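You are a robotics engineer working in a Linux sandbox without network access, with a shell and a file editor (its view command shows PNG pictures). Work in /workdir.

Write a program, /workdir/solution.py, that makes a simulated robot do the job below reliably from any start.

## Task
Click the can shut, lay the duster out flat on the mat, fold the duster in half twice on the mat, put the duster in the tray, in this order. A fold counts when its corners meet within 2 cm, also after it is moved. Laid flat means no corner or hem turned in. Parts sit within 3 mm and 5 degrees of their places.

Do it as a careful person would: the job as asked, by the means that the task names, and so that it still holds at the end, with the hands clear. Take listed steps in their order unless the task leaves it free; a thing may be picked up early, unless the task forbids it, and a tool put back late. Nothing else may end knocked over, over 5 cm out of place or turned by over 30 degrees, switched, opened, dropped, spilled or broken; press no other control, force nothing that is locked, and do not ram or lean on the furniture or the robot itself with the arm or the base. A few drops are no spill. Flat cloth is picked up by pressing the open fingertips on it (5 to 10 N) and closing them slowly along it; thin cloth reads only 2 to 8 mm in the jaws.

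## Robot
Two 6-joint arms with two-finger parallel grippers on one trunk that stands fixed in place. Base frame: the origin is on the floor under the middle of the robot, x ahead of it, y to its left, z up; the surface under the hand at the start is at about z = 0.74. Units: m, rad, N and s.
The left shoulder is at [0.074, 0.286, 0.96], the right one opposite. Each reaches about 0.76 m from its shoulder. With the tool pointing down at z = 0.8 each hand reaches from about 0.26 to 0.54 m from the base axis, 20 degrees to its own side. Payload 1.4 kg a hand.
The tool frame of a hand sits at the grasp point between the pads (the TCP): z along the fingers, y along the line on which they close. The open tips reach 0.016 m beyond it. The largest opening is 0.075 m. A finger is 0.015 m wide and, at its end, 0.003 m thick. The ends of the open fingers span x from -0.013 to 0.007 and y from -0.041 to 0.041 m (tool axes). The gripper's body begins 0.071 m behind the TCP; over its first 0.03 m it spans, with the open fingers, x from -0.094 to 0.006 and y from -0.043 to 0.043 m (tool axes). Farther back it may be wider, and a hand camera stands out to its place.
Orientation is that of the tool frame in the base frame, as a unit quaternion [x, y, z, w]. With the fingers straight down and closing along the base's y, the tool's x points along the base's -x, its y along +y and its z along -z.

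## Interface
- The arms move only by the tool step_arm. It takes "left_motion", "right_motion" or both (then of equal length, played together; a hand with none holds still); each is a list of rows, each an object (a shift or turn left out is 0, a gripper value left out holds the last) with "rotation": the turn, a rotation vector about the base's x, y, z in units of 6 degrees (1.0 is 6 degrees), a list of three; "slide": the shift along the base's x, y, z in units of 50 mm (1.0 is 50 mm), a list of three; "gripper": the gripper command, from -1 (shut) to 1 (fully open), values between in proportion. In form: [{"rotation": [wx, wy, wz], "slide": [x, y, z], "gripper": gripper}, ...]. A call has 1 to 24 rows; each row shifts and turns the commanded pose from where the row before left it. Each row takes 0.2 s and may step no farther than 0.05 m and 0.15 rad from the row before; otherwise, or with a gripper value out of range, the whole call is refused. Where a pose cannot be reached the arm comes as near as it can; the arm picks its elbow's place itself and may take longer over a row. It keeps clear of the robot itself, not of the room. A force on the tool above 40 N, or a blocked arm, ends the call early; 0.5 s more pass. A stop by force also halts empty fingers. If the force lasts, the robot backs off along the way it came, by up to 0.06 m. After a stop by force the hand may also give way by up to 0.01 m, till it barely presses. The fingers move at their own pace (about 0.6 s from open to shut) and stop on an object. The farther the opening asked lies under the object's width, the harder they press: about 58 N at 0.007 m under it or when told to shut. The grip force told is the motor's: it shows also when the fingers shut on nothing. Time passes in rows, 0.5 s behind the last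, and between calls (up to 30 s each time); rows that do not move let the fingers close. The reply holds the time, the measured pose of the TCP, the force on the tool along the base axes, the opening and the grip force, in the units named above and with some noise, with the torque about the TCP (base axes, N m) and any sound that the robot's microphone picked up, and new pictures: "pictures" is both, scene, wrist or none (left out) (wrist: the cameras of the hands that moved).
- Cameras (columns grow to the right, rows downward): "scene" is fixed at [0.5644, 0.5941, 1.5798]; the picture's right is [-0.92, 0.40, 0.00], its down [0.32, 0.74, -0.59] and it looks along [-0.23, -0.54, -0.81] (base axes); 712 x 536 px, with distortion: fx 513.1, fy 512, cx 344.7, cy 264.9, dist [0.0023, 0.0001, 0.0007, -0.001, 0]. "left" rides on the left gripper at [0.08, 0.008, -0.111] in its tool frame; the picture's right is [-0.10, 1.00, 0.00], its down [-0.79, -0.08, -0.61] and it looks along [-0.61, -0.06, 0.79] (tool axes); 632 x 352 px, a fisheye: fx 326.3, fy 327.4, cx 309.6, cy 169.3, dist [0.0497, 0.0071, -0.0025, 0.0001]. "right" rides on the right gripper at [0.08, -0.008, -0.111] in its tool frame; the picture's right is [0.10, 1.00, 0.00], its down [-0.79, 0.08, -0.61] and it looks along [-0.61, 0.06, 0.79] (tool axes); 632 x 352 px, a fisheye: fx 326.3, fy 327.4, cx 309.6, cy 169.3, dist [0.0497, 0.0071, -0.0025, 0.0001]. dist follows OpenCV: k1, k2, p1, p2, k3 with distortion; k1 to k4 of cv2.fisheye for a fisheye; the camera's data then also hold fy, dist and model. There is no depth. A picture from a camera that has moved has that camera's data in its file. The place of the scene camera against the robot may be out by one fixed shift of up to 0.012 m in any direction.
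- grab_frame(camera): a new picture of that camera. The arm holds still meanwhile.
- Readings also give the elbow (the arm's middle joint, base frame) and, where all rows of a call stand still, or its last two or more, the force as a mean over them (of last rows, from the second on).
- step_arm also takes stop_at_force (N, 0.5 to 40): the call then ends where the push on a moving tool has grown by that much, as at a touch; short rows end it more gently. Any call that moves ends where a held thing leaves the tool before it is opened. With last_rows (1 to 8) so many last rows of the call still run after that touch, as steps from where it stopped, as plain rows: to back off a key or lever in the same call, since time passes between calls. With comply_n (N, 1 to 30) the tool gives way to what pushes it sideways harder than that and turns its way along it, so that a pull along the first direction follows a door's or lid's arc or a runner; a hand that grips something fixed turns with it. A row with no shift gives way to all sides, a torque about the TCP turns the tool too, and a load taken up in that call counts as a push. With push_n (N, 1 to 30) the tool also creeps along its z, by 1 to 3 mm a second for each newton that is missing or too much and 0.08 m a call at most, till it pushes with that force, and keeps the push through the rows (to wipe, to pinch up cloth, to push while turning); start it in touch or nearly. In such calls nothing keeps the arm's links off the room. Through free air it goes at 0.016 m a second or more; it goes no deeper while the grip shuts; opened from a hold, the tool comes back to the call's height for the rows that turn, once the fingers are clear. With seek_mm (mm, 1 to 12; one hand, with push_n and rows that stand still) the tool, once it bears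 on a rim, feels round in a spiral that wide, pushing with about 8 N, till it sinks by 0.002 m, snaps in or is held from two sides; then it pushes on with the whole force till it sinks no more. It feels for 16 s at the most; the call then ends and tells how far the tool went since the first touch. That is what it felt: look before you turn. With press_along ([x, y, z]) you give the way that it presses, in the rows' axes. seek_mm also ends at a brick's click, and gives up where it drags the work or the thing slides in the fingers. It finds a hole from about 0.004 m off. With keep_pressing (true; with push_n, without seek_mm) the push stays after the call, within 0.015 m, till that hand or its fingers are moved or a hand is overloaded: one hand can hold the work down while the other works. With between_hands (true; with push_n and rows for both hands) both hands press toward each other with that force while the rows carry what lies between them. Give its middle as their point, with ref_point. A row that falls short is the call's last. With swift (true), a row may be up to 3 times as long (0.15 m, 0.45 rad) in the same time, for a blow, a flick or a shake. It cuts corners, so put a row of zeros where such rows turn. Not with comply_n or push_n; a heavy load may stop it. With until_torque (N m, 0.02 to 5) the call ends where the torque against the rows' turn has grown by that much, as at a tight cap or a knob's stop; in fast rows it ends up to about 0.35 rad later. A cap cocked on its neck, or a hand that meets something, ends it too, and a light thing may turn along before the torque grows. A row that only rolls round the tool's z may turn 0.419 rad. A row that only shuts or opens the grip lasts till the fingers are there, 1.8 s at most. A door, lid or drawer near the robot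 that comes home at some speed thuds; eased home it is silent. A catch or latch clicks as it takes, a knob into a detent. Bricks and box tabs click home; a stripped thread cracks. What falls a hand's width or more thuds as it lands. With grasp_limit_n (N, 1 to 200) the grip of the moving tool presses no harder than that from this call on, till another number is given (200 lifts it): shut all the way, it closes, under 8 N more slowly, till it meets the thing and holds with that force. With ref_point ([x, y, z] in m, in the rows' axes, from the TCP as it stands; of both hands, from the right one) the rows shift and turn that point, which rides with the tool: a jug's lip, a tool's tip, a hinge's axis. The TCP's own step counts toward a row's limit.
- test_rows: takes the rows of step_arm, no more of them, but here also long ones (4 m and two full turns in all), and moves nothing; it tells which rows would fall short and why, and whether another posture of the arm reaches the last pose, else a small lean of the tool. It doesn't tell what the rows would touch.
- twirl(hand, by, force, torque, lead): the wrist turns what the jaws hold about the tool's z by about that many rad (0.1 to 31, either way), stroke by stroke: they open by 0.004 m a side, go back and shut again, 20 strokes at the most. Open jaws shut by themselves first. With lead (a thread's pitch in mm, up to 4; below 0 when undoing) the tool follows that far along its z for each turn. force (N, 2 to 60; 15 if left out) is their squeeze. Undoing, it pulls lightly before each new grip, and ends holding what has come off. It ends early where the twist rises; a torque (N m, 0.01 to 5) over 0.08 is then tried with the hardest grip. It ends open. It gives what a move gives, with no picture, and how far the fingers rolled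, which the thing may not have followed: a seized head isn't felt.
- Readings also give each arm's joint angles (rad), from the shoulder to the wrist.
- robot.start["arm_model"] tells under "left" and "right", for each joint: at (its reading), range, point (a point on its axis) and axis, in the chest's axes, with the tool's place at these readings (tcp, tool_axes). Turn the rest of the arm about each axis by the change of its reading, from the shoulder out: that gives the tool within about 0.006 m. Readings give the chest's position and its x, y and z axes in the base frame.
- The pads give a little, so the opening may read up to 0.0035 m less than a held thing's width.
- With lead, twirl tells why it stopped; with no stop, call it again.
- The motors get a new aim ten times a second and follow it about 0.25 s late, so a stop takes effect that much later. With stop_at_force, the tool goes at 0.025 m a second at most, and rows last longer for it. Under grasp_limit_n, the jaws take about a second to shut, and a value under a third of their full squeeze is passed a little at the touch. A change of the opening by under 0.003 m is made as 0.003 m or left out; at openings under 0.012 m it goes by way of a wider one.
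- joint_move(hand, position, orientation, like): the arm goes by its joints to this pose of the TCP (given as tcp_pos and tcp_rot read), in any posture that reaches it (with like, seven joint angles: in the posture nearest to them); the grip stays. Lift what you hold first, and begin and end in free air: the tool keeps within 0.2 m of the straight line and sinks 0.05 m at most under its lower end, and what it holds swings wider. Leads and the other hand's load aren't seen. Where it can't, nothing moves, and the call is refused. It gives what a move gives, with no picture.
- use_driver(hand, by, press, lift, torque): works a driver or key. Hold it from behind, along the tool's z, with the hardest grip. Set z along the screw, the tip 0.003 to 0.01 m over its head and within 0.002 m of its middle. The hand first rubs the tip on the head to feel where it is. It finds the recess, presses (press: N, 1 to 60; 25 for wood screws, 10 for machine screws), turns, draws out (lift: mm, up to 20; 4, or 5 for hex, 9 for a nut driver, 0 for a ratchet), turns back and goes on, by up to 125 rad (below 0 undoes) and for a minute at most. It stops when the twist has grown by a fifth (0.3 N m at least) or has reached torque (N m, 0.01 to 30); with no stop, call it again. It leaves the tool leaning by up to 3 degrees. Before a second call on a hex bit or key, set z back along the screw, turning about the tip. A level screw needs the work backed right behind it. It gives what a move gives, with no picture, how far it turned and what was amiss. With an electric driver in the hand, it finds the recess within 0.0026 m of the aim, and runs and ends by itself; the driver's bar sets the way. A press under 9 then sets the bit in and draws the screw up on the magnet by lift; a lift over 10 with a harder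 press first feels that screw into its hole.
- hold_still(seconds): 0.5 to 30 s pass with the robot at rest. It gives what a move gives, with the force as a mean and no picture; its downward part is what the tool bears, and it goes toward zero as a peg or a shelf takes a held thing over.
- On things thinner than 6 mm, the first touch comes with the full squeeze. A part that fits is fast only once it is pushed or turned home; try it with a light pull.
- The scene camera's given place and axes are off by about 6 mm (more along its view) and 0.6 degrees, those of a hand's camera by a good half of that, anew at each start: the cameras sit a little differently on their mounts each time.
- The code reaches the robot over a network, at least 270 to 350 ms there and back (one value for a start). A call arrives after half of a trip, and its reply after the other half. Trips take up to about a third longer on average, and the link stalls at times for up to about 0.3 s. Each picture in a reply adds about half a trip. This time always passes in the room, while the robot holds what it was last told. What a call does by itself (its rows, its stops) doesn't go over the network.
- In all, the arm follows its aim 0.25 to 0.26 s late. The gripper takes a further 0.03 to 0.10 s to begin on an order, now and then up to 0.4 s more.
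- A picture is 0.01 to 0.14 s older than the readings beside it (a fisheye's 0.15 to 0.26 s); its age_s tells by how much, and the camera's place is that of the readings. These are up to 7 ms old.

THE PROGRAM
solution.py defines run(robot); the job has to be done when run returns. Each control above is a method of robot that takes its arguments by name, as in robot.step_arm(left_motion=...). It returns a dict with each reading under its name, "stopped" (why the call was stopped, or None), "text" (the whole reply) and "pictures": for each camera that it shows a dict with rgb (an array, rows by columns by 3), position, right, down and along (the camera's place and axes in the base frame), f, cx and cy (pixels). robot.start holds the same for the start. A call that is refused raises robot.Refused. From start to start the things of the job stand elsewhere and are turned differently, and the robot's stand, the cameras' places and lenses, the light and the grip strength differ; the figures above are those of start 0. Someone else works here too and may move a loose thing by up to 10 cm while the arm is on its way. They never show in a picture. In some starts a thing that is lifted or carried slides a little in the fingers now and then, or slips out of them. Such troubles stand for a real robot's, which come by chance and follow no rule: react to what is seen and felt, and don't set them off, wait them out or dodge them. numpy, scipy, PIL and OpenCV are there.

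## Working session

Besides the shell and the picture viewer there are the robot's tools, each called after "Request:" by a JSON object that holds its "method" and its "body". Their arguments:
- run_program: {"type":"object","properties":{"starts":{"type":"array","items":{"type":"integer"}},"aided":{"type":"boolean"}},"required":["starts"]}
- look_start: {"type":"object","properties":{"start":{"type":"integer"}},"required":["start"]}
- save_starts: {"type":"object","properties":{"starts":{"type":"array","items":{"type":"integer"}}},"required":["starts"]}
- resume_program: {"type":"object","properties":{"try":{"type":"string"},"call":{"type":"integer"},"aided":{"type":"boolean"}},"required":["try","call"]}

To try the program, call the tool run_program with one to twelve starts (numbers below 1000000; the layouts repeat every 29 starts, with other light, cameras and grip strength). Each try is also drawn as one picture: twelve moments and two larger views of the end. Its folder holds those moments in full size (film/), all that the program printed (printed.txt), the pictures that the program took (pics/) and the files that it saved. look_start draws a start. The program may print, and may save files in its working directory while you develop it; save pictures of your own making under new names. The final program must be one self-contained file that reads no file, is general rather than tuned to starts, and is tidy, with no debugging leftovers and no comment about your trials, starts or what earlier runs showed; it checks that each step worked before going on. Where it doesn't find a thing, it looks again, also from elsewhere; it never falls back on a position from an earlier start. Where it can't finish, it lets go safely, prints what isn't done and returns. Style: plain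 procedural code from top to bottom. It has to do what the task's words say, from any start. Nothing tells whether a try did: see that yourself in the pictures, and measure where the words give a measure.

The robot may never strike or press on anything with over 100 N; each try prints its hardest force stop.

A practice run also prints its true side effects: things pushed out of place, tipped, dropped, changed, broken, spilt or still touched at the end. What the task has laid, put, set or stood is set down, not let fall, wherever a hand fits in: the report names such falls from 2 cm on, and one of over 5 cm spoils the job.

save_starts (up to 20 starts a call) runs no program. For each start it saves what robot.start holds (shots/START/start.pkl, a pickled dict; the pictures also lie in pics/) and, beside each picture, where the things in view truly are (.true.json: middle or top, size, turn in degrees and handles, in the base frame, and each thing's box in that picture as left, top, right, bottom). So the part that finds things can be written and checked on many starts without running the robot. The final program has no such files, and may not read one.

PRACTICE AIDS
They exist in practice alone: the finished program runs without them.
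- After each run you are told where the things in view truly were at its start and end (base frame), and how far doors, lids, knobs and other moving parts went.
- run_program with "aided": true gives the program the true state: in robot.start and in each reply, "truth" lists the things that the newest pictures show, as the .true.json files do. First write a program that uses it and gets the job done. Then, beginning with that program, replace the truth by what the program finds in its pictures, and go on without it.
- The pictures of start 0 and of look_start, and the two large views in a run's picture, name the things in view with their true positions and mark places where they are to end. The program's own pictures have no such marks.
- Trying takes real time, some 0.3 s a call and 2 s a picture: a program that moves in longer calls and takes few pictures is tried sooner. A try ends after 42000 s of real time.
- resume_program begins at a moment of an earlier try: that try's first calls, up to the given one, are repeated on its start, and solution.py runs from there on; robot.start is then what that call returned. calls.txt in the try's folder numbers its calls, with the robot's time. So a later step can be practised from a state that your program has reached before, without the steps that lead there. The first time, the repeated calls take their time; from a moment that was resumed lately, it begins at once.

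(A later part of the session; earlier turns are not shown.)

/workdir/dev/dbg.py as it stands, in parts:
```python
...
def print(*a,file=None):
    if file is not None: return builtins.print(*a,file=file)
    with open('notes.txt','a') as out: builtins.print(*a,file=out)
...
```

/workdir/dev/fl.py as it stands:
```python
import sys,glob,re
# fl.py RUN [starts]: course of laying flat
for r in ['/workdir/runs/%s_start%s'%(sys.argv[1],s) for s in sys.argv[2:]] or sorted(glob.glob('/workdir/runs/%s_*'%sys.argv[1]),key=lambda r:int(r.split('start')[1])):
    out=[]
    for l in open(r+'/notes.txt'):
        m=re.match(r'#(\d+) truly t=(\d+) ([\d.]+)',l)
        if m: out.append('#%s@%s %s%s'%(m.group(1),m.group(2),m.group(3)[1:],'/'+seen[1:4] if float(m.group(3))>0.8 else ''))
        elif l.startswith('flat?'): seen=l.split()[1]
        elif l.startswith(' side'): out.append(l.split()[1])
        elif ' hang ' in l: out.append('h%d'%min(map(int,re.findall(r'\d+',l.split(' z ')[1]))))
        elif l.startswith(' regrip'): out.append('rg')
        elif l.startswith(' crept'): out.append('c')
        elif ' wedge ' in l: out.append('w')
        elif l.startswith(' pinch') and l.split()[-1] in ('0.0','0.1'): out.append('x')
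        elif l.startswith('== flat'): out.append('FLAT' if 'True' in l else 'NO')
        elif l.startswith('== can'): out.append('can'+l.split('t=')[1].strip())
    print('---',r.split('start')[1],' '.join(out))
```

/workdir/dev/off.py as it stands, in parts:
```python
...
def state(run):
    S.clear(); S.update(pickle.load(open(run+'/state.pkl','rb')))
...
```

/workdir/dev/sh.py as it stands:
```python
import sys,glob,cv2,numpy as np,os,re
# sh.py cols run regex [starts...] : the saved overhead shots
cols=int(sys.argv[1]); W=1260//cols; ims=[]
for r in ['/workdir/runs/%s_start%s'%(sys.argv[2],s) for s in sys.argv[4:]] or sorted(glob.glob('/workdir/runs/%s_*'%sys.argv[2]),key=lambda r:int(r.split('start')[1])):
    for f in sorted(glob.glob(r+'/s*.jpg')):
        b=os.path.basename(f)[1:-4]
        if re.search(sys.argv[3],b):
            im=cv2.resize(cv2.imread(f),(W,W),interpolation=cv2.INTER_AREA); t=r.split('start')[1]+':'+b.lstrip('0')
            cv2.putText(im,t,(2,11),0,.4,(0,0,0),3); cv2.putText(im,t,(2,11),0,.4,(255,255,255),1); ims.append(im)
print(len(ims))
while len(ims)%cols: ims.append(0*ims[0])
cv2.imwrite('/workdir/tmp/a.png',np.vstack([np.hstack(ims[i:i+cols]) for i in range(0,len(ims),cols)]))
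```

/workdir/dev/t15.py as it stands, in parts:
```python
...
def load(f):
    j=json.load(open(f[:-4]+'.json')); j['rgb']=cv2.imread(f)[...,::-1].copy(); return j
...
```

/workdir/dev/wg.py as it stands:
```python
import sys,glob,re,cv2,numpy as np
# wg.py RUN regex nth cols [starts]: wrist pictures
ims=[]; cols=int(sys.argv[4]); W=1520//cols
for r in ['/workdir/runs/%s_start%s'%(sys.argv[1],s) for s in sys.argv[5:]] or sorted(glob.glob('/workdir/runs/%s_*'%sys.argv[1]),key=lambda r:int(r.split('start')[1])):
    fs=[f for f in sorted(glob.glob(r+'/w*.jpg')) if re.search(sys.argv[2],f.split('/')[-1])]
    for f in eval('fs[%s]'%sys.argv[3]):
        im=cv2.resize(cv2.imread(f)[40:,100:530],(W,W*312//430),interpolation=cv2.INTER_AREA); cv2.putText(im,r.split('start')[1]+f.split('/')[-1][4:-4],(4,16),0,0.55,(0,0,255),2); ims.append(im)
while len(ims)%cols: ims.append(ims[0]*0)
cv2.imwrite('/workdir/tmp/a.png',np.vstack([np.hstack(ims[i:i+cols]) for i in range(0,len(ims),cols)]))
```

Request:
{"method": "run_program", "body": {"starts": [188,189,190,191,192,193,194,195,196,197,198,199], "aided": true}}

```text
start 188: the program ran to its end; ended at 826 s after 403 calls; force stops 0; side effects: none; picture: runs/162_start188/film.png
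truly, at the start (base frame, m): wax can middle [0.288, -0.114, 0.759], turned -30.0 degrees; wax can lid middle [0.381, -0.11, 0.746], turned -24.0 degrees; duster middle [0.557, -0.148, 0.761], its own corners [[0.466, -0.124, 0.741], [0.483, -0.217, 0.752], [0.633, -0.094, 0.741], [0.585, -0.048, 0.758]], 22% lying open; mat top [0.46, 0.105, 0.74], turned -90.0 degrees; tray top [0.396, 0.301, 0.744], turned -91.0 degrees; tray middle [0.396, 0.301, 0.755], turned -91.0 degrees; crayon middle [0.371, -0.361, 0.748], turned -20.0 degrees
truly, at the end (base frame, m): wax can middle [0.289, -0.114, 0.759], turned -30.0 degrees; wax can lid middle [0.289, -0.114, 0.777], turned -43.0 degrees; duster middle [0.37, 0.126, 0.749], its own corners [[0.272, 0.182, 0.741], [0.314, 0.054, 0.761], [0.3, 0.048, 0.741], [0.305, 0.046, 0.741]], 27% lying open; mat top [0.46, 0.105, 0.74], turned -90.0 degrees; tray top [0.396, 0.302, 0.744], turned -91.0 degrees; crayon middle [0.371, -0.361, 0.748], turned -20.0 degrees; tray middle [0.396, 0.302, 0.755], turned -91.0 degrees; blue shorts middle [0.475, -0.625, 0.766], its own corners (two of the hem, then the upper outer ends) [[0.503, -0.548, 0.741], [0.511, -0.725, 0.741], [0.47, -0.614, 0.761], [0.5, -0.605, 0.768]], the middle of its top edge [0.515, -0.554, 0.765], 21% lying open

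start 189: the program ran to its end; ended at 759 s after 362 calls; force stops 0; side effects: none; picture: runs/162_start189/film.png
truly, at the start (base frame, m): wax can middle [0.212, -0.103, 0.759], turned 34.0 degrees; wax can lid middle [0.345, -0.216, 0.746], turned -109.0 degrees; duster middle [0.517, -0.18, 0.759], its own corners [[0.463, -0.181, 0.741], [0.438, -0.257, 0.751], [0.563, -0.148, 0.741], [0.533, -0.083, 0.746]], 25% lying open; mat top [0.41, 0.105, 0.74], turned -90.0 degrees; tray top [0.363, 0.381, 0.744], turned -71.0 degrees; crayon middle [0.322, -0.361, 0.748], turned -20.0 degrees; tray middle [0.363, 0.381, 0.755], turned -71.0 degrees
truly, at the end (base frame, m): wax can middle [0.215, -0.115, 0.759], turned 34.0 degrees; wax can lid middle [0.215, -0.115, 0.777], turned -146.0 degrees; duster middle [0.372, 0.089, 0.744], its own corners [[0.212, -0.041, 0.751], [0.249, 0.231, 0.741], [0.542, 0.206, 0.745], [0.478, 0.059, 0.742]], 76% lying open; mat top [0.41, 0.105, 0.74], turned -90.0 degrees; tray top [0.364, 0.379, 0.744], turned -70.0 degrees; crayon middle [0.322, -0.361, 0.748], turned -20.0 degrees; tray middle [0.364, 0.379, 0.755], turned -70.0 degrees; blue shorts middle [0.425, -0.625, 0.766], its own corners (two of the hem, then the upper outer ends) [[0.453, -0.548, 0.741], [0.461, -0.725, 0.741], [0.421, -0.614, 0.761], [0.45, -0.604, 0.768]], the middle of its top edge [0.466, -0.553, 0.765], 21% lying open

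start 190: the program ran to its end; ended at 850 s after 412 calls; force stops 0; side effects: none; picture: runs/162_start190/film.png
truly, at the start (base frame, m): wax can middle [0.38, -0.133, 0.759], turned 4.0 degrees; wax can lid middle [0.343, -0.285, 0.746], turned 61.0 degrees; duster middle [0.525, -0.232, 0.756], its own corners [[0.46, -0.195, 0.741], [0.428, -0.286, 0.751], [0.578, -0.216, 0.741], [0.534, -0.131, 0.741]], 29% lying open; mat top [0.46, 0.055, 0.74], turned -90.0 degrees; tray top [0.555, 0.282, 0.744], turned -115.0 degrees; crayon middle [0.371, -0.411, 0.748], turned -20.0 degrees; tray middle [0.555, 0.282, 0.755], turned -115.0 degrees
truly, at the end (base frame, m): wax can middle [0.384, -0.163, 0.759], turned 5.0 degrees; wax can lid middle [0.384, -0.163, 0.777], turned 70.0 degrees; duster middle [0.423, 0.061, 0.744], its own corners [[0.554, -0.096, 0.745], [0.32, -0.065, 0.742], [0.293, 0.218, 0.748], [0.56, 0.153, 0.741]], 86% lying open; mat top [0.46, 0.055, 0.74], turned -90.0 degrees; tray top [0.559, 0.279, 0.744], turned -115.0 degrees; crayon middle [0.371, -0.411, 0.748], turned -20.0 degrees; tray middle [0.559, 0.279, 0.755], turned -115.0 degrees; blue shorts middle [0.475, -0.675, 0.766], its own corners (two of the hem, then the upper outer ends) [[0.503, -0.598, 0.741], [0.511, -0.775, 0.741], [0.47, -0.664, 0.761], [0.5, -0.655, 0.768]], the middle of its top edge [0.515, -0.604, 0.765], 21% lying open

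start 191: the program ran to its end; ended at 886 s after 415 calls; force stops 0; side effects: none; picture: runs/162_start191/film.png
truly, at the start (base frame, m): wax can middle [0.312, -0.273, 0.759], turned 80.0 degrees; wax can lid middle [0.384, -0.114, 0.746], turned -31.0 degrees; duster middle [0.521, -0.217, 0.758], its own corners [[0.472, -0.187, 0.741], [0.432, -0.268, 0.751], [0.586, -0.185, 0.741], [0.559, -0.109, 0.742]], 24% lying open; mat top [0.46, 0.105, 0.74], turned -90.0 degrees; tray top [0.554, 0.325, 0.744], turned -73.0 degrees; crayon middle [0.371, -0.361, 0.748], turned -20.0 degrees
truly, at the end (base frame, m): wax can middle [0.312, -0.274, 0.759], turned 80.0 degrees; wax can lid middle [0.312, -0.274, 0.777], turned -56.0 degrees; duster middle [0.439, 0.102, 0.744], its own corners [[0.315, 0.26, 0.748], [0.578, 0.199, 0.767], [0.581, -0.037, 0.741], [0.287, -0.026, 0.746]], 84% lying open; mat top [0.46, 0.105, 0.74], turned -90.0 degrees; tray top [0.555, 0.32, 0.744], turned -74.0 degrees; crayon middle [0.371, -0.361, 0.748], turned -20.0 degrees; blue shorts middle [0.475, -0.625, 0.766], its own corners (two of the hem, then the upper outer ends) [[0.503, -0.548, 0.741], [0.511, -0.725, 0.741], [0.47, -0.614, 0.761], [0.5, -0.605, 0.768]], the middle of its top edge [0.515, -0.554, 0.765], 21% lying open; tray middle [0.555, 0.32, 0.755], turned -74.0 degrees

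start 192: the program ran to its end; ended at 979 s after 461 calls; force stops 0; side effects: none; picture: runs/162_start192/film.png
truly, at the start (base frame, m): wax can middle [0.321, -0.09, 0.759], turned -125.0 degrees; wax can lid middle [0.351, -0.262, 0.746], turned 149.0 degrees; duster middle [0.534, -0.19, 0.759], its own corners [[0.48, -0.156, 0.741], [0.449, -0.239, 0.766], [0.582, -0.161, 0.752], [0.584, -0.096, 0.757]], 22% lying open; mat top [0.46, 0.105, 0.74], turned -90.0 degrees; tray top [0.508, 0.289, 0.744], turned -100.0 degrees; crayon middle [0.371, -0.361, 0.748], turned -20.0 degrees; tray middle [0.508, 0.289, 0.755], turned -100.0 degrees
truly, at the end (base frame, m): wax can middle [0.322, -0.113, 0.759], turned -125.0 degrees; wax can lid middle [0.322, -0.113, 0.777], turned -171.0 degrees; duster middle [0.442, 0.097, 0.744], its own corners [[0.584, -0.034, 0.741], [0.294, -0.029, 0.749], [0.324, 0.242, 0.741], [0.581, 0.162, 0.741]], 76% lying open; mat top [0.46, 0.105, 0.74], turned -90.0 degrees; tray top [0.517, 0.289, 0.744], turned -101.0 degrees; crayon middle [0.371, -0.361, 0.748], turned -20.0 degrees; tray middle [0.517, 0.289, 0.755], turned -101.0 degrees; blue shorts middle [0.475, -0.625, 0.766], its own corners (two of the hem, then the upper outer ends) [[0.503, -0.548, 0.741], [0.511, -0.725, 0.741], [0.47, -0.614, 0.761], [0.5, -0.605, 0.768]], the middle of its top edge [0.515, -0.554, 0.765], 21% lying open

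start 193: the program ran to its end; ended at 1080 s after 526 calls; force stops 0; side effects: none; picture: runs/162_start193/film.png
truly, at the start (base frame, m): wax can middle [0.321, -0.241, 0.759], turned -106.0 degrees; wax can lid middle [0.329, -0.331, 0.746], turned -148.0 degrees; duster middle [0.474, -0.296, 0.761], its own corners [[0.412, -0.23, 0.741], [0.376, -0.315, 0.75], [0.533, -0.272, 0.742], [0.533, -0.213, 0.755]], 24% lying open; mat top [0.41, 0.005, 0.74], turned -90.0 degrees; tray top [0.494, 0.267, 0.744], turned -84.0 degrees; crayon middle [0.321, -0.461, 0.748], turned -20.0 degrees; tray middle [0.494, 0.267, 0.755], turned -84.0 degrees
truly, at the end (base frame, m): wax can middle [0.321, -0.241, 0.759], turned -106.0 degrees; wax can lid middle [0.321, -0.241, 0.777], turned -145.0 degrees; duster middle [0.404, 0.004, 0.743], its own corners [[0.257, 0.146, 0.741], [0.54, 0.129, 0.758], [0.547, -0.143, 0.746], [0.259, -0.116, 0.741]], 93% lying open; mat top [0.41, 0.005, 0.74], turned -90.0 degrees; tray top [0.499, 0.26, 0.744], turned -83.0 degrees; crayon middle [0.321, -0.461, 0.748], turned -20.0 degrees; tray middle [0.499, 0.26, 0.755], turned -83.0 degrees; blue shorts middle [0.425, -0.725, 0.766], its own corners (two of the hem, then the upper outer ends) [[0.453, -0.648, 0.741], [0.461, -0.825, 0.741], [0.42, -0.714, 0.761], [0.45, -0.705, 0.768]], the middle of its top edge [0.465, -0.654, 0.765], 21% lying open

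start 194: the program ran to its end; ended at 762 s after 365 calls; force stops 0; side effects: none; picture: runs/162_start194/film.png
truly, at the start (base frame, m): wax can middle [0.355, -0.06, 0.759], turned 106.0 degrees; wax can lid middle [0.39, -0.178, 0.746], turned -72.0 degrees; duster middle [0.555, -0.017, 0.762], its own corners [[0.512, 0.039, 0.741], [0.462, -0.021, 0.759], [0.62, -0.007, 0.741], [0.636, 0.04, 0.749]], 24% lying open; mat top [0.46, 0.205, 0.74], turned -90.0 degrees; tray top [0.506, 0.413, 0.744], turned -95.0 degrees; crayon middle [0.371, -0.261, 0.748], turned -20.0 degrees
truly, at the end (base frame, m): wax can middle [0.355, -0.06, 0.759], turned 106.0 degrees; wax can lid middle [0.355, -0.06, 0.777], turned -51.0 degrees; duster middle [0.397, 0.247, 0.751], its own corners [[0.349, 0.152, 0.742], [0.345, 0.153, 0.746], [0.348, 0.155, 0.762], [0.334, 0.333, 0.747]], 28% lying open; mat top [0.46, 0.205, 0.74], turned -90.0 degrees; tray top [0.506, 0.415, 0.744], turned -95.0 degrees; crayon middle [0.371, -0.261, 0.748], turned -20.0 degrees; blue shorts middle [0.475, -0.525, 0.766], its own corners (two of the hem, then the upper outer ends) [[0.503, -0.448, 0.741], [0.511, -0.625, 0.741], [0.47, -0.514, 0.761], [0.5, -0.505, 0.768]], the middle of its top edge [0.515, -0.454, 0.765], 21% lying open; tray middle [0.506, 0.415, 0.755], turned -95.0 degrees

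start 195: the program ran to its end; ended at 687 s after 321 calls; force stops 0; side effects: none; picture: runs/162_start195/film.png
truly, at the start (base frame, m): wax can middle [0.376, -0.226, 0.759], turned 168.0 degrees; wax can lid middle [0.322, -0.085, 0.746], turned -122.0 degrees; duster middle [0.544, -0.151, 0.762], its own corners [[0.505, -0.119, 0.741], [0.457, -0.181, 0.756], [0.578, -0.111, 0.757], [0.607, -0.052, 0.745]], 21% lying open; mat top [0.41, 0.155, 0.74], turned -90.0 degrees; tray top [0.441, 0.404, 0.744], turned -129.0 degrees; crayon middle [0.321, -0.311, 0.748], turned -20.0 degrees
truly, at the end (base frame, m): wax can middle [0.375, -0.226, 0.759], turned 168.0 degrees; wax can lid middle [0.375, -0.226, 0.777], turned -156.0 degrees; duster middle [0.404, 0.151, 0.745], its own corners [[0.255, 0.287, 0.752], [0.498, 0.283, 0.741], [0.553, 0.012, 0.741], [0.282, 0.031, 0.753]], 86% lying open; mat top [0.41, 0.155, 0.74], turned -90.0 degrees; tray top [0.446, 0.407, 0.744], turned -129.0 degrees; crayon middle [0.321, -0.311, 0.748], turned -20.0 degrees; tray middle [0.446, 0.407, 0.755], turned -129.0 degrees; blue shorts middle [0.425, -0.575, 0.766], its own corners (two of the hem, then the upper outer ends) [[0.453, -0.498, 0.741], [0.461, -0.675, 0.741], [0.42, -0.564, 0.761], [0.45, -0.555, 0.768]], the middle of its top edge [0.465, -0.504, 0.765], 21% lying open

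start 196: the program ran to its end; ended at 769 s after 344 calls; force stops 0; side effects: none; picture: runs/162_start196/film.png
truly, at the start (base frame, m): wax can middle [0.406, -0.088, 0.759], turned 66.0 degrees; wax can lid middle [0.335, -0.253, 0.746], turned -135.0 degrees; duster middle [0.525, -0.137, 0.759], its own corners [[0.47, -0.1, 0.741], [0.438, -0.184, 0.763], [0.589, -0.113, 0.741], [0.549, -0.025, 0.743]], 25% lying open; mat top [0.46, 0.105, 0.74], turned -90.0 degrees; tray top [0.492, 0.333, 0.744], turned -110.0 degrees; crayon middle [0.371, -0.361, 0.748], turned -20.0 degrees; tray middle [0.492, 0.333, 0.755], turned -110.0 degrees
truly, at the end (base frame, m): wax can middle [0.386, -0.113, 0.759], turned 68.0 degrees; wax can lid middle [0.386, -0.113, 0.777], turned -129.0 degrees; duster middle [0.449, 0.114, 0.745], its own corners [[0.306, 0.244, 0.741], [0.331, 0.044, 0.742], [0.587, 0.116, 0.743], [0.588, 0.209, 0.756]], 66% lying open; mat top [0.46, 0.105, 0.74], turned -90.0 degrees; tray top [0.501, 0.34, 0.744], turned -111.0 degrees; crayon middle [0.371, -0.361, 0.748], turned -20.0 degrees; tray middle [0.501, 0.34, 0.755], turned -111.0 degrees; blue shorts middle [0.475, -0.625, 0.766], its own corners (two of the hem, then the upper outer ends) [[0.503, -0.548, 0.741], [0.511, -0.725, 0.741], [0.47, -0.614, 0.761], [0.5, -0.605, 0.768]], the middle of its top edge [0.515, -0.554, 0.765], 21% lying open

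start 197: the program ran to its end; ended at 722 s after 351 calls; force stops 0; side effects: none; picture: runs/162_start197/film.png
truly, at the start (base frame, m): wax can middle [0.309, -0.183, 0.759], turned 25.0 degrees; wax can lid middle [0.305, -0.274, 0.746], turned 74.0 degrees; duster middle [0.497, -0.127, 0.759], its own corners [[0.429, -0.117, 0.741], [0.433, -0.198, 0.759], [0.544, -0.089, 0.741], [0.487, -0.021, 0.742]], 24% lying open; mat top [0.46, 0.105, 0.74], turned -90.0 degrees; tray top [0.512, 0.312, 0.744], turned -67.0 degrees; crayon middle [0.371, -0.361, 0.748], turned -20.0 degrees
truly, at the end (base frame, m): wax can middle [0.308, -0.183, 0.759], turned 25.0 degrees; wax can lid middle [0.308, -0.183, 0.777], turned 153.0 degrees; duster middle [0.431, 0.099, 0.748], its own corners [[0.586, 0.212, 0.762], [0.503, -0.018, 0.745], [0.282, -0.02, 0.747], [0.382, 0.229, 0.741]], 56% lying open; mat top [0.46, 0.105, 0.74], turned -90.0 degrees; tray top [0.509, 0.315, 0.744], turned -67.0 degrees; crayon middle [0.371, -0.361, 0.748], turned -20.0 degrees; tray middle [0.509, 0.315, 0.755], turned -67.0 degrees; blue shorts middle [0.475, -0.625, 0.766], its own corners (two of the hem, then the upper outer ends) [[0.503, -0.548, 0.741], [0.511, -0.725, 0.741], [0.47, -0.614, 0.761], [0.5, -0.605, 0.768]], the middle of its top edge [0.515, -0.554, 0.765], 21% lying open

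start 198: the program ran to its end; ended at 829 s after 388 calls; force stops 0; side effects: none; picture: runs/162_start198/film.png
truly, at the start (base frame, m): wax can middle [0.318, -0.021, 0.759], turned -106.0 degrees; wax can lid middle [0.482, -0.193, 0.746], turned -25.0 degrees; duster middle [0.539, -0.009, 0.76], its own corners [[0.496, 0.059, 0.741], [0.443, -0.007, 0.764], [0.589, 0.01, 0.741], [0.602, 0.061, 0.743]], 22% lying open; mat top [0.46, 0.205, 0.74], turned -90.0 degrees; tray top [0.419, 0.401, 0.744], turned -95.0 degrees; blue shorts middle [0.475, -0.525, 0.766], its own corners (two of the hem, then the upper outer ends) [[0.503, -0.448, 0.741], [0.511, -0.625, 0.741], [0.47, -0.514, 0.761], [0.5, -0.505, 0.768]], the middle of its top edge [0.515, -0.454, 0.765], 21% lying open; crayon middle [0.371, -0.261, 0.748], turned -20.0 degrees; tray middle [0.419, 0.401, 0.755], turned -95.0 degrees
truly, at the end (base frame, m): wax can middle [0.319, -0.021, 0.759], turned -106.0 degrees; wax can lid middle [0.319, -0.021, 0.777], turned 15.0 degrees; duster middle [0.43, 0.195, 0.745], its own corners [[0.294, 0.066, 0.758], [0.29, 0.29, 0.741], [0.543, 0.32, 0.741], [0.568, 0.084, 0.754]], 75% lying open; mat top [0.46, 0.205, 0.74], turned -90.0 degrees; tray top [0.417, 0.401, 0.744], turned -95.0 degrees; tray middle [0.417, 0.401, 0.755], turned -95.0 degrees; crayon middle [0.371, -0.261, 0.748], turned -20.0 degrees; blue shorts middle [0.475, -0.525, 0.766], its own corners (two of the hem, then the upper outer ends) [[0.503, -0.448, 0.741], [0.511, -0.625, 0.741], [0.47, -0.514, 0.761], [0.5, -0.505, 0.768]], the middle of its top edge [0.515, -0.454, 0.765], 21% lying open

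start 199: the program ran to its end; ended at 837 s after 371 calls; force stops 0; side effects: none; picture: runs/162_start199/film.png
truly, at the start (base frame, m): wax can middle [0.404, -0.12, 0.759], turned 11.0 degrees; wax can lid middle [0.319, -0.197, 0.746], turned 72.0 degrees; duster middle [0.549, -0.21, 0.759], its own corners [[0.487, -0.192, 0.741], [0.477, -0.282, 0.752], [0.594, -0.165, 0.744], [0.561, -0.095, 0.744]], 25% lying open; mat top [0.46, 0.105, 0.74], turned -90.0 degrees; tray top [0.425, 0.307, 0.744], turned -79.0 degrees; crayon middle [0.371, -0.361, 0.748], turned -20.0 degrees; tray middle [0.425, 0.307, 0.755], turned -79.0 degrees
truly, at the end (base frame, m): wax can middle [0.405, -0.121, 0.759], turned 11.0 degrees; wax can lid middle [0.405, -0.121, 0.777], turned 35.0 degrees; duster middle [0.51, 0.082, 0.745], its own corners [[0.371, -0.067, 0.741], [0.65, -0.028, 0.764], [0.608, 0.223, 0.772], [0.404, 0.173, 0.751]], 77% lying open; mat top [0.46, 0.105, 0.74], turned -90.0 degrees; tray top [0.423, 0.302, 0.744], turned -78.0 degrees; crayon middle [0.371, -0.361, 0.748], turned -20.0 degrees; tray middle [0.423, 0.302, 0.755], turned -78.0 degrees; blue shorts middle [0.475, -0.625, 0.766], its own corners (two of the hem, then the upper outer ends) [[0.503, -0.548, 0.741], [0.511, -0.725, 0.741], [0.47, -0.614, 0.761], [0.5, -0.605, 0.768]], the middle of its top edge [0.515, -0.554, 0.765], 21% lying open
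```

```bash
cd /workdir/dev && python3 rel.py 162
```

```text
--- 188 {'high': 0.055, 'drag': 0.0}|
  flat t=624|mr-3/4:1|ml4/-9:-4|mat R -4,2,1 L -5,-2,0|R -5,1,0 g5|Fover 22|drawn 280/280 (-5,2,0 7,280,13 9,274,6)|Fo 2.0|free 217/217 (-5,1,0 10,10,22 -35,215,0)|sq[173,253]|home 139/139|Not done: fold 
--- 189 {'high': 0.055, 'drag': 0.025}|
  flat t=362|mr-1/3:4|ml1/-1:-3|mat R -6,3,2 L -4,0,10|R -4,2,0 g3|Fover 12|drawn 287/287 (-4,2,1 -6,287,16 -5,277,6)|FMISS o 0.0|FMISS o 0.0|Fo 1.9|free 206/206 (-3,1,1 1,31,22 -21,205,0)|sq[155,234]|
  flat False t=733|home 412/412|Not done: lay t
--- 190 {'high': 0.055, 'drag': 0.0}|
  flat t=341|mr1/6:4|ml-0/-6:-0|mat R -4,5,9 L -9,4,7|R -2,6,11 g6|Fover 10|drawn 288/288 (-2,6,10 -9,288,17 -8,278,10)|Fo 2.6|free 23/24 (-2,5,4 11,-14,11 5,5,17)|sq[156,154]|twice 23/23 (-2,5,5 11,-14,11 7,1,12) g16|sq[156,154]|o3.7|scoop 23/23|rim 21/29|sq[169,158]|trayl 34/35 (2,3,9 31,-14,9 24,-2,13) g33|
  flat False t=819|home 409/409|Not done: lay t
--- 191 {'high': 0.055, 'drag': 0.025}|
  flat t=322|mr1/-8:-3|ml4/-4:-11|mat R -11,4,-2 L -5,5,0|R -11,3,-1 g5|Fover 16|drawn 288/288 (-10,2,-1 -6,288,11 -2,284,8)|FMISS o 0.0|FMISS o 0.0|FMISS o 0.0|
  flat False t=857|home 399/399|Not done: lay t
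--- 192 {'high': 0.055, 'drag': 0.0}|
  flat False t=950|home 379/379|Not done: lay t
--- 193 {'high': 0.055, 'drag': 0.025}|
  flat t=439|mr1/-1:2|ml-1/-4:-3|mat R -5,3,7 L 0,1,2|R -5,3,7 g3|Fover 10|drawn 282/282 (-4,3,7 -5,282,14 -5,281,9)|Fo 1.7|free 214/216 (-3,-1,7 14,2,26 -53,206,0)|sq[168,258]|
  flat False t=1042|home 408/408|Not done: lay t
--- 194 {'high': 0.055, 'drag': 0.0}|
  flat t=562|mr-2/-5:-5|ml-1/-2:-9|mat R -17,4,2 L -8,0,11|R -5,4,3 g7|Fover 12|drawn 292/293 (-5,4,3 -14,292,23 -18,276,16)|Fo 2.1|free 180/180 (-4,1,4 -1,5,20 -24,179,8)|sq[142,227]|home 181/181|Not done: fold 
--- 195 {'high': 0.055, 'drag': 0.025}|
  flat False t=660|home 405/405|Not done: lay t
--- 196 {'high': 0.055, 'drag': 0.0}|
  flat False t=699|home 308/308|Not done: lay t
--- 197 {'high': 0.055, 'drag': 0.025}|
  flat False t=696|home 382/382|Not done: lay t
--- 198 {'high': 0.055, 'drag': 0.0}|
  flat False t=793|home 355/356|Not done: lay t
--- 199 {'high': 0.055, 'drag': 0.025}|
  flat False t=808|home 375/376|Not done: lay t
```

```bash
cd /workdir/dev && for s in 188 189 191 193; do echo == $s; grep -E "^#[0-9]+ (oncer|drawn)| end | faces" ../runs/162_start$s/notes.txt | head -12; grep -E "draw_back" ../runs/162_start$s/log.txt | cut -c1-150; python3 -c "
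import pickle; print(pickle.load(open('../runs/162_start$s/state.pkl','rb'))['tray'])"; done; python3 wg.py 162 "end|astride|shut" 2:5 3 188 189 191 193
```

```text
== 188
#20 oncer 0.48 [[306, 73, 1], [301, 74, 1], [316, 345, 7], [317, 345, 5]]
 end 1 [0.449 0.064] [-0.012  0.013]
 end 1 [0.301 0.074] [-0.013  0.022]
 faces over 22
#22 drawn 0.49 [[308, 54, 1], [303, 56, 1], [315, 334, 14], [317, 328, 7]]
 end 1 [0.455 0.048] [-0.007 -0.004]
 end 1 [0.304 0.055] [-0.009  0.003]
 end 1 [0.309 0.334] [-0.004 -0.003]
 end 1 [0.444 0.337] [-0.018 -0.001]
 faces o 2.0
734 press<draw_back l [365 119   2] d[ -5   0 -14] y-90 p0 r-0.1 f[-2  1  7] o50.1  
736 draw_back<fold_again l [366 112   2] d[ -5 -15 -14] y-89 p-3 r-0.3 f[-2  4  7] o50.1  
738 draw_back<fold_again l [367  97   3] d[ -7 -16 -14] y-89 p-3 r-0.0 f[-2  6  7] o50.1  
739 draw_back<fold_again l [366  97   3] d[ -8 -17 -14] y-90 p-3 r0.1 f[2 3 9] o50.1  
740 draw_back<fold_again l [369 100   3] d[ -3  -3 -14] y-90 p-1 r-0.2 f[ 0 -1  7] o49.9  
742 draw_back<fold_again l [373  95  46] d[-7  2  0] y-90 p0 r-0.1 f[0 0 0] o50.1  
(array([0.38158137, 0.42552528]), 0.0)
== 189
#13 oncer 0.47 [[312, 60, 4], [308, 62, 4], [309, 344, 16], [310, 333, 7]]
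 end 1 [0.459 0.063] [-0.001  0.014]
 end 1 [0.308 0.06 ] [-0.003  0.012]
 faces over 12
#15 drawn 0.48 [[314, 54, 4], [310, 56, 5], [308, 341, 20], [309, 331, 10]]
 end 1 [0.464 0.059] [0.004 0.011]
 end 1 [0.31  0.054] [-0.001  0.006]
 end 1 [0.302 0.341] [-0.009  0.007]
 end 0 [0.459 0.334] [0. 0.]
 faces MISS o 0.0
 end 1 [0.302 0.34 ] [-0.009  0.006]
 end 0 [0.459 0.334] [0. 0.]
469 press<draw_back l [375 105   3] d[  5   4 -14] y-90 p-0 r0.3 f[-1  0  6] o49.7  
471 draw_back<fold_again l [374 102   3] d[  6  -5 -14] y-90 p-2 r0.2 f[-3  4  7] o49.7  
472 draw_back<fold_again l [373 101   3] d[  7 -13 -14] y-89 p-4 r-0.0 f[-3  5  7] o49.7  
474 draw_back<fold_again l [375  96   3] d[  7 -17 -14] y-89 p-4 r-0.1 f[-3  4  8] o49.7  
475 draw_back<fold_again l [376  99   4] d[ -1  -2 -15] y-90 p-2 r2.2 f[ 1 -2  6] o49.7  
476 draw_back<fold_again l [377  93  48] d[-3  3  0] y-90 p-0 r2.0 f[-1  0 -2] o49.7  
(array([0.38766557, 0.42036051]), 0.0)
== 191
#15 oncer 0.48 [[323, 60, 7], [312, 63, 6], [319, 339, 7], [324, 330, 5]]
 end 1 [0.465 0.059] [-0.     0.015]
 end 1 [0.311 0.06 ] [-0.006  0.016]
 faces over 16
#17 drawn 0.50 [[324, 47, 7], [314, 49, 6], [318, 335, 18], [322, 331, 15]]
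 end 1 [0.47  0.046] [0.005 0.002]
 end 1 [0.315 0.045] [-0.003  0.001]
 end 1 [0.315 0.332] [-0.002  0.002]
 end 1 [0.447 0.331] [-0.018  0.001]
 faces MISS o 0.0
 end 1 [0.311 0.3  ] [-0.006 -0.03 ]
 end 1 [0.442 0.316] [-0.023 -0.014]
438 press<draw_back l [377 104   3] d[ -3   1 -14] y-90 p-0 r0.1 f[-1  0  6] o49.9  
440 draw_back<fold_again l [377 102   3] d[ -3 -13 -14] y-89 p-3 r0.2 f[-2  4  8] o49.9  
442 draw_back<fold_again l [379  94   3] d[ -5 -18 -15] y-89 p-4 r0.6 f[-2  5  8] o49.9  
443 draw_back<fold_again l [379  90   2] d[ -7 -19 -15] y-89 p-4 r0.8 f[-2  6  8] o49.9  
444 draw_back<fold_again l [382  93   3] d[ -2  -4 -15] y-89 p-2 r0.8 f[ 0 -3  7] o49.9  
446 draw_back<fold_again l [388  88  47] d[-8  1  0] y-90 p-1 r1.5 f[ 0  0 -1] o49.9  
(array([0.37566125, 0.42457575]), 5.194436073303223)
== 193
#15 oncer 0.47 [[320, -47, 1], [315, -44, 8], [315, 232, 14], [315, 231, 10]]
 end 1 [ 0.471 -0.04 ] [0.006 0.014]
 end 1 [ 0.317 -0.045] [0.   0.01]
 faces over 10
#17 drawn 0.48 [[320, -49, 1], [316, -46, 8], [315, 233, 15], [315, 232, 10]]
 end 1 [ 0.475 -0.043] [0.009 0.012]
 end 1 [ 0.318 -0.048] [0.002 0.007]
 end 1 [0.311 0.231] [-0.006  0.   ]
 end 0 [0.465 0.231] [0. 0.]
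 faces o 1.7
550 press<draw_back l [384  -1   0] d[  1   5 -14] y-90 p1 r0.7 f[-1  0  4] o50.0  
552 draw_back<fold_again l [382  -4   0] d[  2  -3 -14] y-90 p-0 r0.3 f[-3  6  4] o50.0  
553 draw_back<fold_again l [382  -5  -1] d[  4  -9 -14] y-90 p-2 r-0.0 f[-3  6  7] o50.0  
555 draw_back<fold_again l [384  -8  -1] d[  4 -13 -15] y-90 p-2 r-0.1 f[-4  6  8] o50.0  
556 draw_back<fold_again l [386  -6   1] d[ -2  -2 -16] y-89 p-1 r1.3 f[ 2 -4  6] o50.0  
557 draw_back<fold_again l [389  -9  44] d[-5  1  0] y-90 p0 r1.9 f[ 0  1 -2] o50.0  
(array([0.38451138, 0.31999883]), 0.0)
```

View /workdir/tmp/a.png

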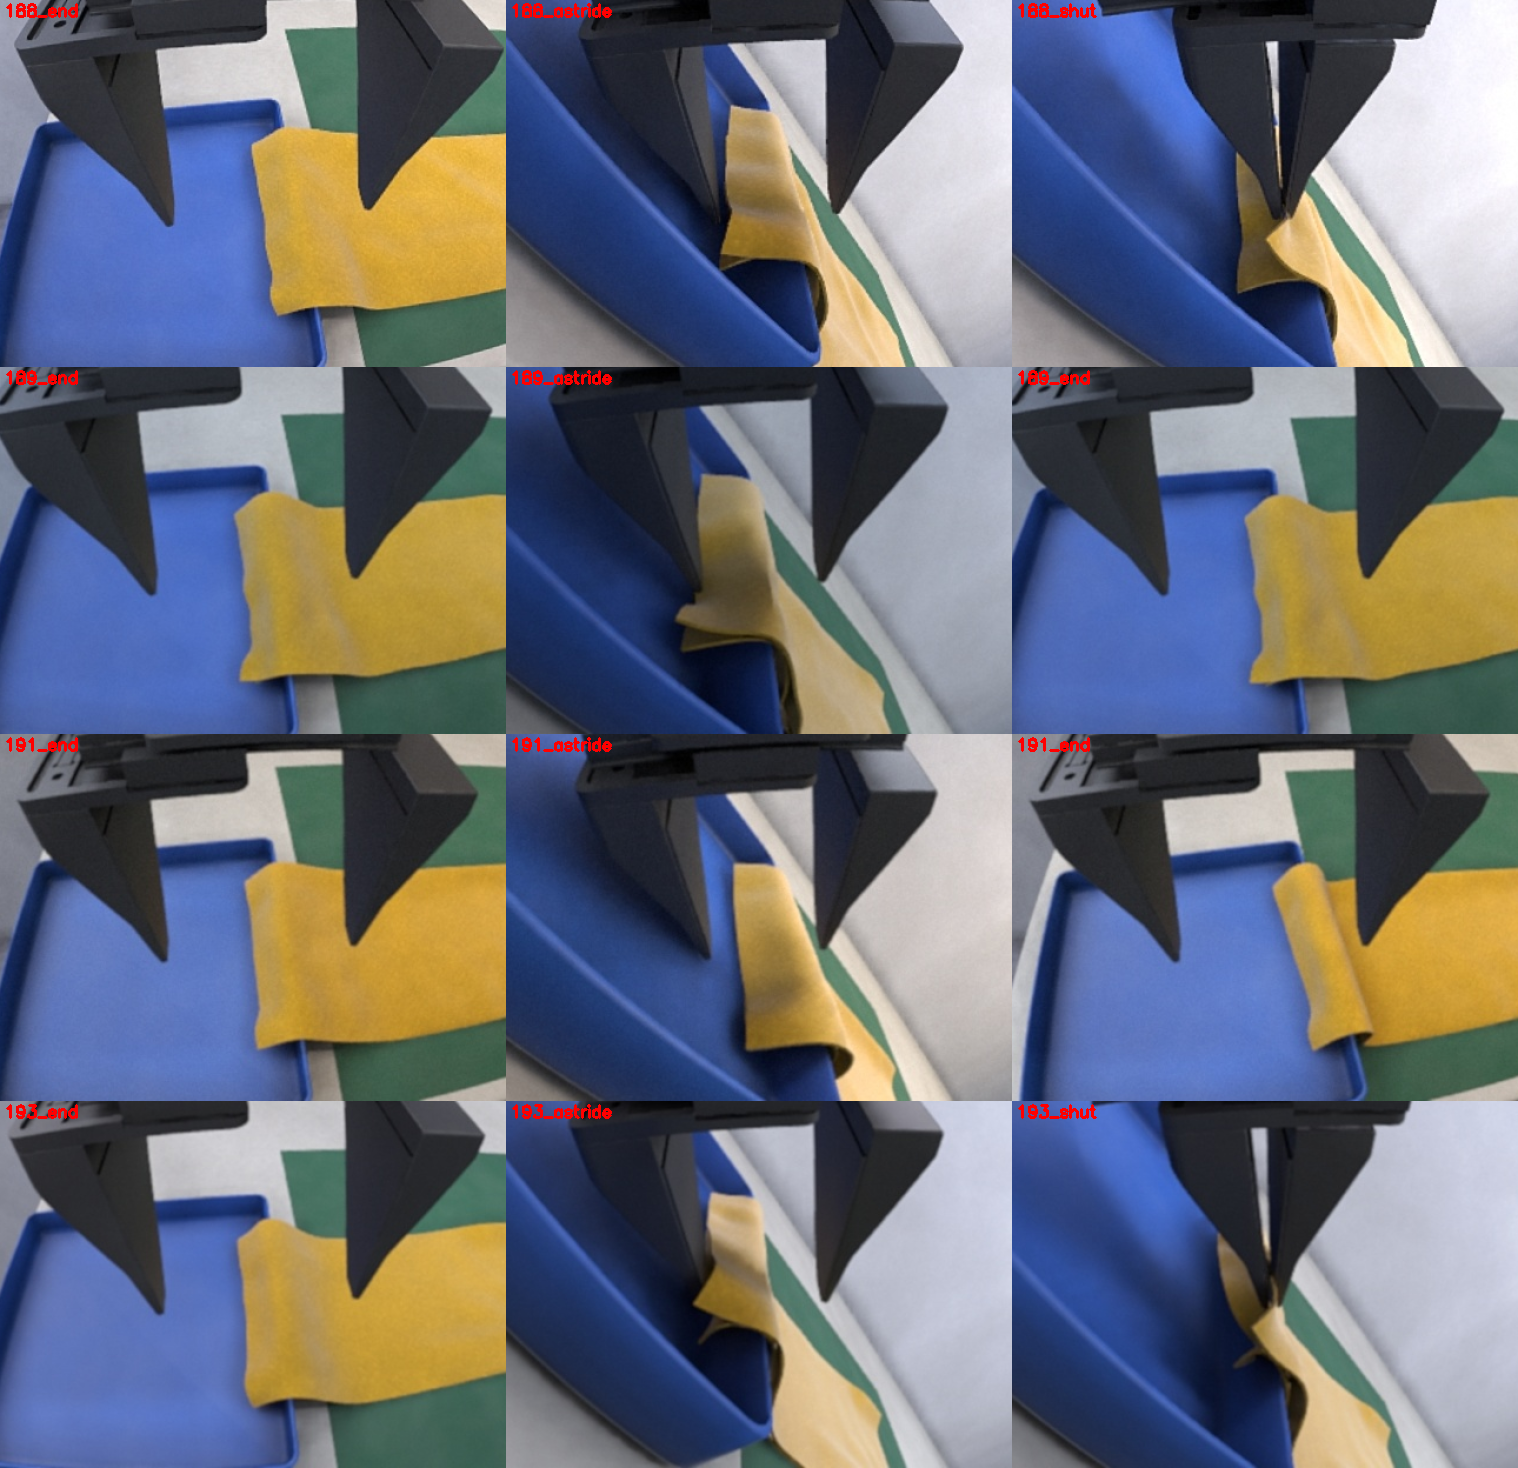

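```bash
cd /workdir/dev && python3 fl.py 162; python3 fl.py 161; python3 sh.py 9 162 "truly_t|wedge|turned" 192 195 196 197 198 199
```

```text
--- 188 can83 #1@110 .22 h26 h24 rg h7 h5 rg h10 h8 rg c h9 w #10@571 .97/.94 s #11@598 .95/.93 s #12@624 .96/.94 #13@624 .96/.94 FLAT
--- 189 can138 #1@186 .25 c h9 w #4@340 .97/.94 s #5@362 .97/.94 #6@362 .97/.94 FLAT #29@613 .35 h12 w NO
--- 190 can80 #1@127 .29 c h8 w #4@270 .93/.91 s #5@294 .92/.89 e1 #6@316 .92/.90 s #7@341 .97/.95 #8@341 .97/.95 FLAT #35@632 .27 h6 rg c h8 w NO
--- 191 can55 #1@87 .24 c h7 x w #4@251 .95/.91 s #5@276 .95/.91 e0 #6@298 .96/.92 s #7@322 .98/.95 #8@322 .98/.95 FLAT #25@608 .44 h21 h19 rg h4 w NO
--- 192 can142 #1@190 .22 h29 h25 rg c h6 h5 rg h9 h9 rg c h0 #9@534 .30 h12 h10 rg c h14 h13 rg h3 x x w NO
--- 193 can76 #1@115 .24 c h8 w #4@272 .69 L #6@411 .98/.94 s #7@439 .99/.94 #8@439 .99/.94 FLAT #27@629 .36 h15 h14 rg h21 h20 rg h11 w NO
--- 194 can120 #1@150 .24 c h16 h15 rg h7 rg h3 w #7@534 .95/.93 s #8@562 .98/.95 #9@562 .98/.95 FLAT
--- 195 can96 #1@122 .21 h27 h24 rg c h12 w #6@345 .78 N #7@421 .70 L #9@453 .52 c h12 h8 rg c h10 w NO
--- 196 can169 #1@238 .25 h31 h27 rg h23 rg c h22 h20 rg c h13 w NO
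--- 197 can71 #1@98 .24 h30 h27 rg c h21 h18 rg c h2 #7@338 .32 h15 h14 rg c h11 h10 rg h14 w #14@639 .70 N NO
--- 198 can157 #1@198 .22 c h14 h13 rg x h4 w #6@496 .86/.85 s #7@524 .86/.83 e0e1 #8@554 .86/.83 NO #9@641 .87/.86 s #10@670 .89/.86 s #11@700 .88/.85 N NO
--- 199 can74 #1@104 .25 h28 h25 rg c h15 h13 rg c h8 w #8@413 .41 h26 rg c h7 x w #12@631 .96/.93 s #13@654 .95/.94 e2 #14@674 .95/.94 e2 #15@694 .95/.93 s #16@720 .96/.92 NO NO
--- 176 can95 #1@147 .20 c h8 w #4@299 .92/.89 s #5@323 .94/.90 s #6@347 .96/.94 #7@347 .96/.94 FLAT #16@458 .47 h19 h19 rg c h10 h11 rg c h20 h12 rg h14 w h12 rg NO
--- 177 can79 #1@123 .25 h27 h27 rg c h15 h12 rg c h11 w #8@468 .87/.85 s #9@492 .95/.92 e1 #10@513 .94/.91 s #11@530 .94/.91 e1 #12@550 .93/.90 NO #13@638 .97/.95 e2 #14@659 .96/.93 s #15@684 .97/.94 #16@684 .97/.94 FLAT
--- 178 can81 #1@130 .21 c h8 w #4@296 .92/.90 s #5@322 .94/.92 s #6@346 .98/.96 #7@346 .98/.96 FLAT x #24@588 .45 x x h16 rg c h7 w NO
--- 179 can109 #1@138 .22 c h8 w #4@281 .91/.87 s #5@305 .85/.82 e2 #6@324 .84/.81 N #7@400 .99/.96 #8@400 .99/.96 FLAT NO
--- 180 can84 #1@113 .23 c h14 h13 rg h18 rg h5 w #7@488 .95/.91 s #8@511 .94/.91 e2 #9@533 .93/.90 s #10@560 .97/.93 e2 #11@582 .96/.92 NO #12@666 .97/.95 s #13@694 .95/.94 s #14@720 .97/.95 #15@720 .97/.95 FLAT
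--- 181 can86 #1@114 .26 c h8 w #4@259 .94/.91 s #5@282 .96/.92 s #6@306 .95/.91 s #7@329 .97/.93 #8@329 .97/.93 FLAT #17@436 .45 h11 rg h16 h15 rg h12 w NO
--- 182 can116 #1@169 .24 c h7 w #4@331 .91/.90 s #5@366 .96/.94 #6@366 .96/.94 FLAT NO
--- 183 can77 #1@104 .24 c h14 h12 rg h5 w #6@338 .97/.95 #7@338 .97/.95 FLAT
--- 184 can67 #1@112 .25 h30 h28 rg c h10 w #6@332 .95/.93 s #7@356 .98/.95 e2 #8@375 .97/.93 s #9@397 .99/.96 #10@397 .99/.96 FLAT
--- 185 can140 #1@185 .22 c h18 h11 rg c h8 w #6@428 .49 h12 rg c h10 x w #10@670 .89/.86 s #11@698 .89/.86 e0 #12@729 .88/.85 N NO
--- 186 can278 #1@308 .25 h10 w #4@447 .91/.88 s #5@471 .95/.93 s #6@495 .96/.93 #7@495 .96/.93 FLAT
--- 187 can80 #1@126 .24 c h8 w #4@289 .89/.86 s #5@314 .90/.86 s #6@337 .94/.89 s #7@361 .95/.92 s #8@387 .99/.95 FLAT #24@611 .44 x x x #25@690 .44 h19 h19 rg c h6 w NO
33
```

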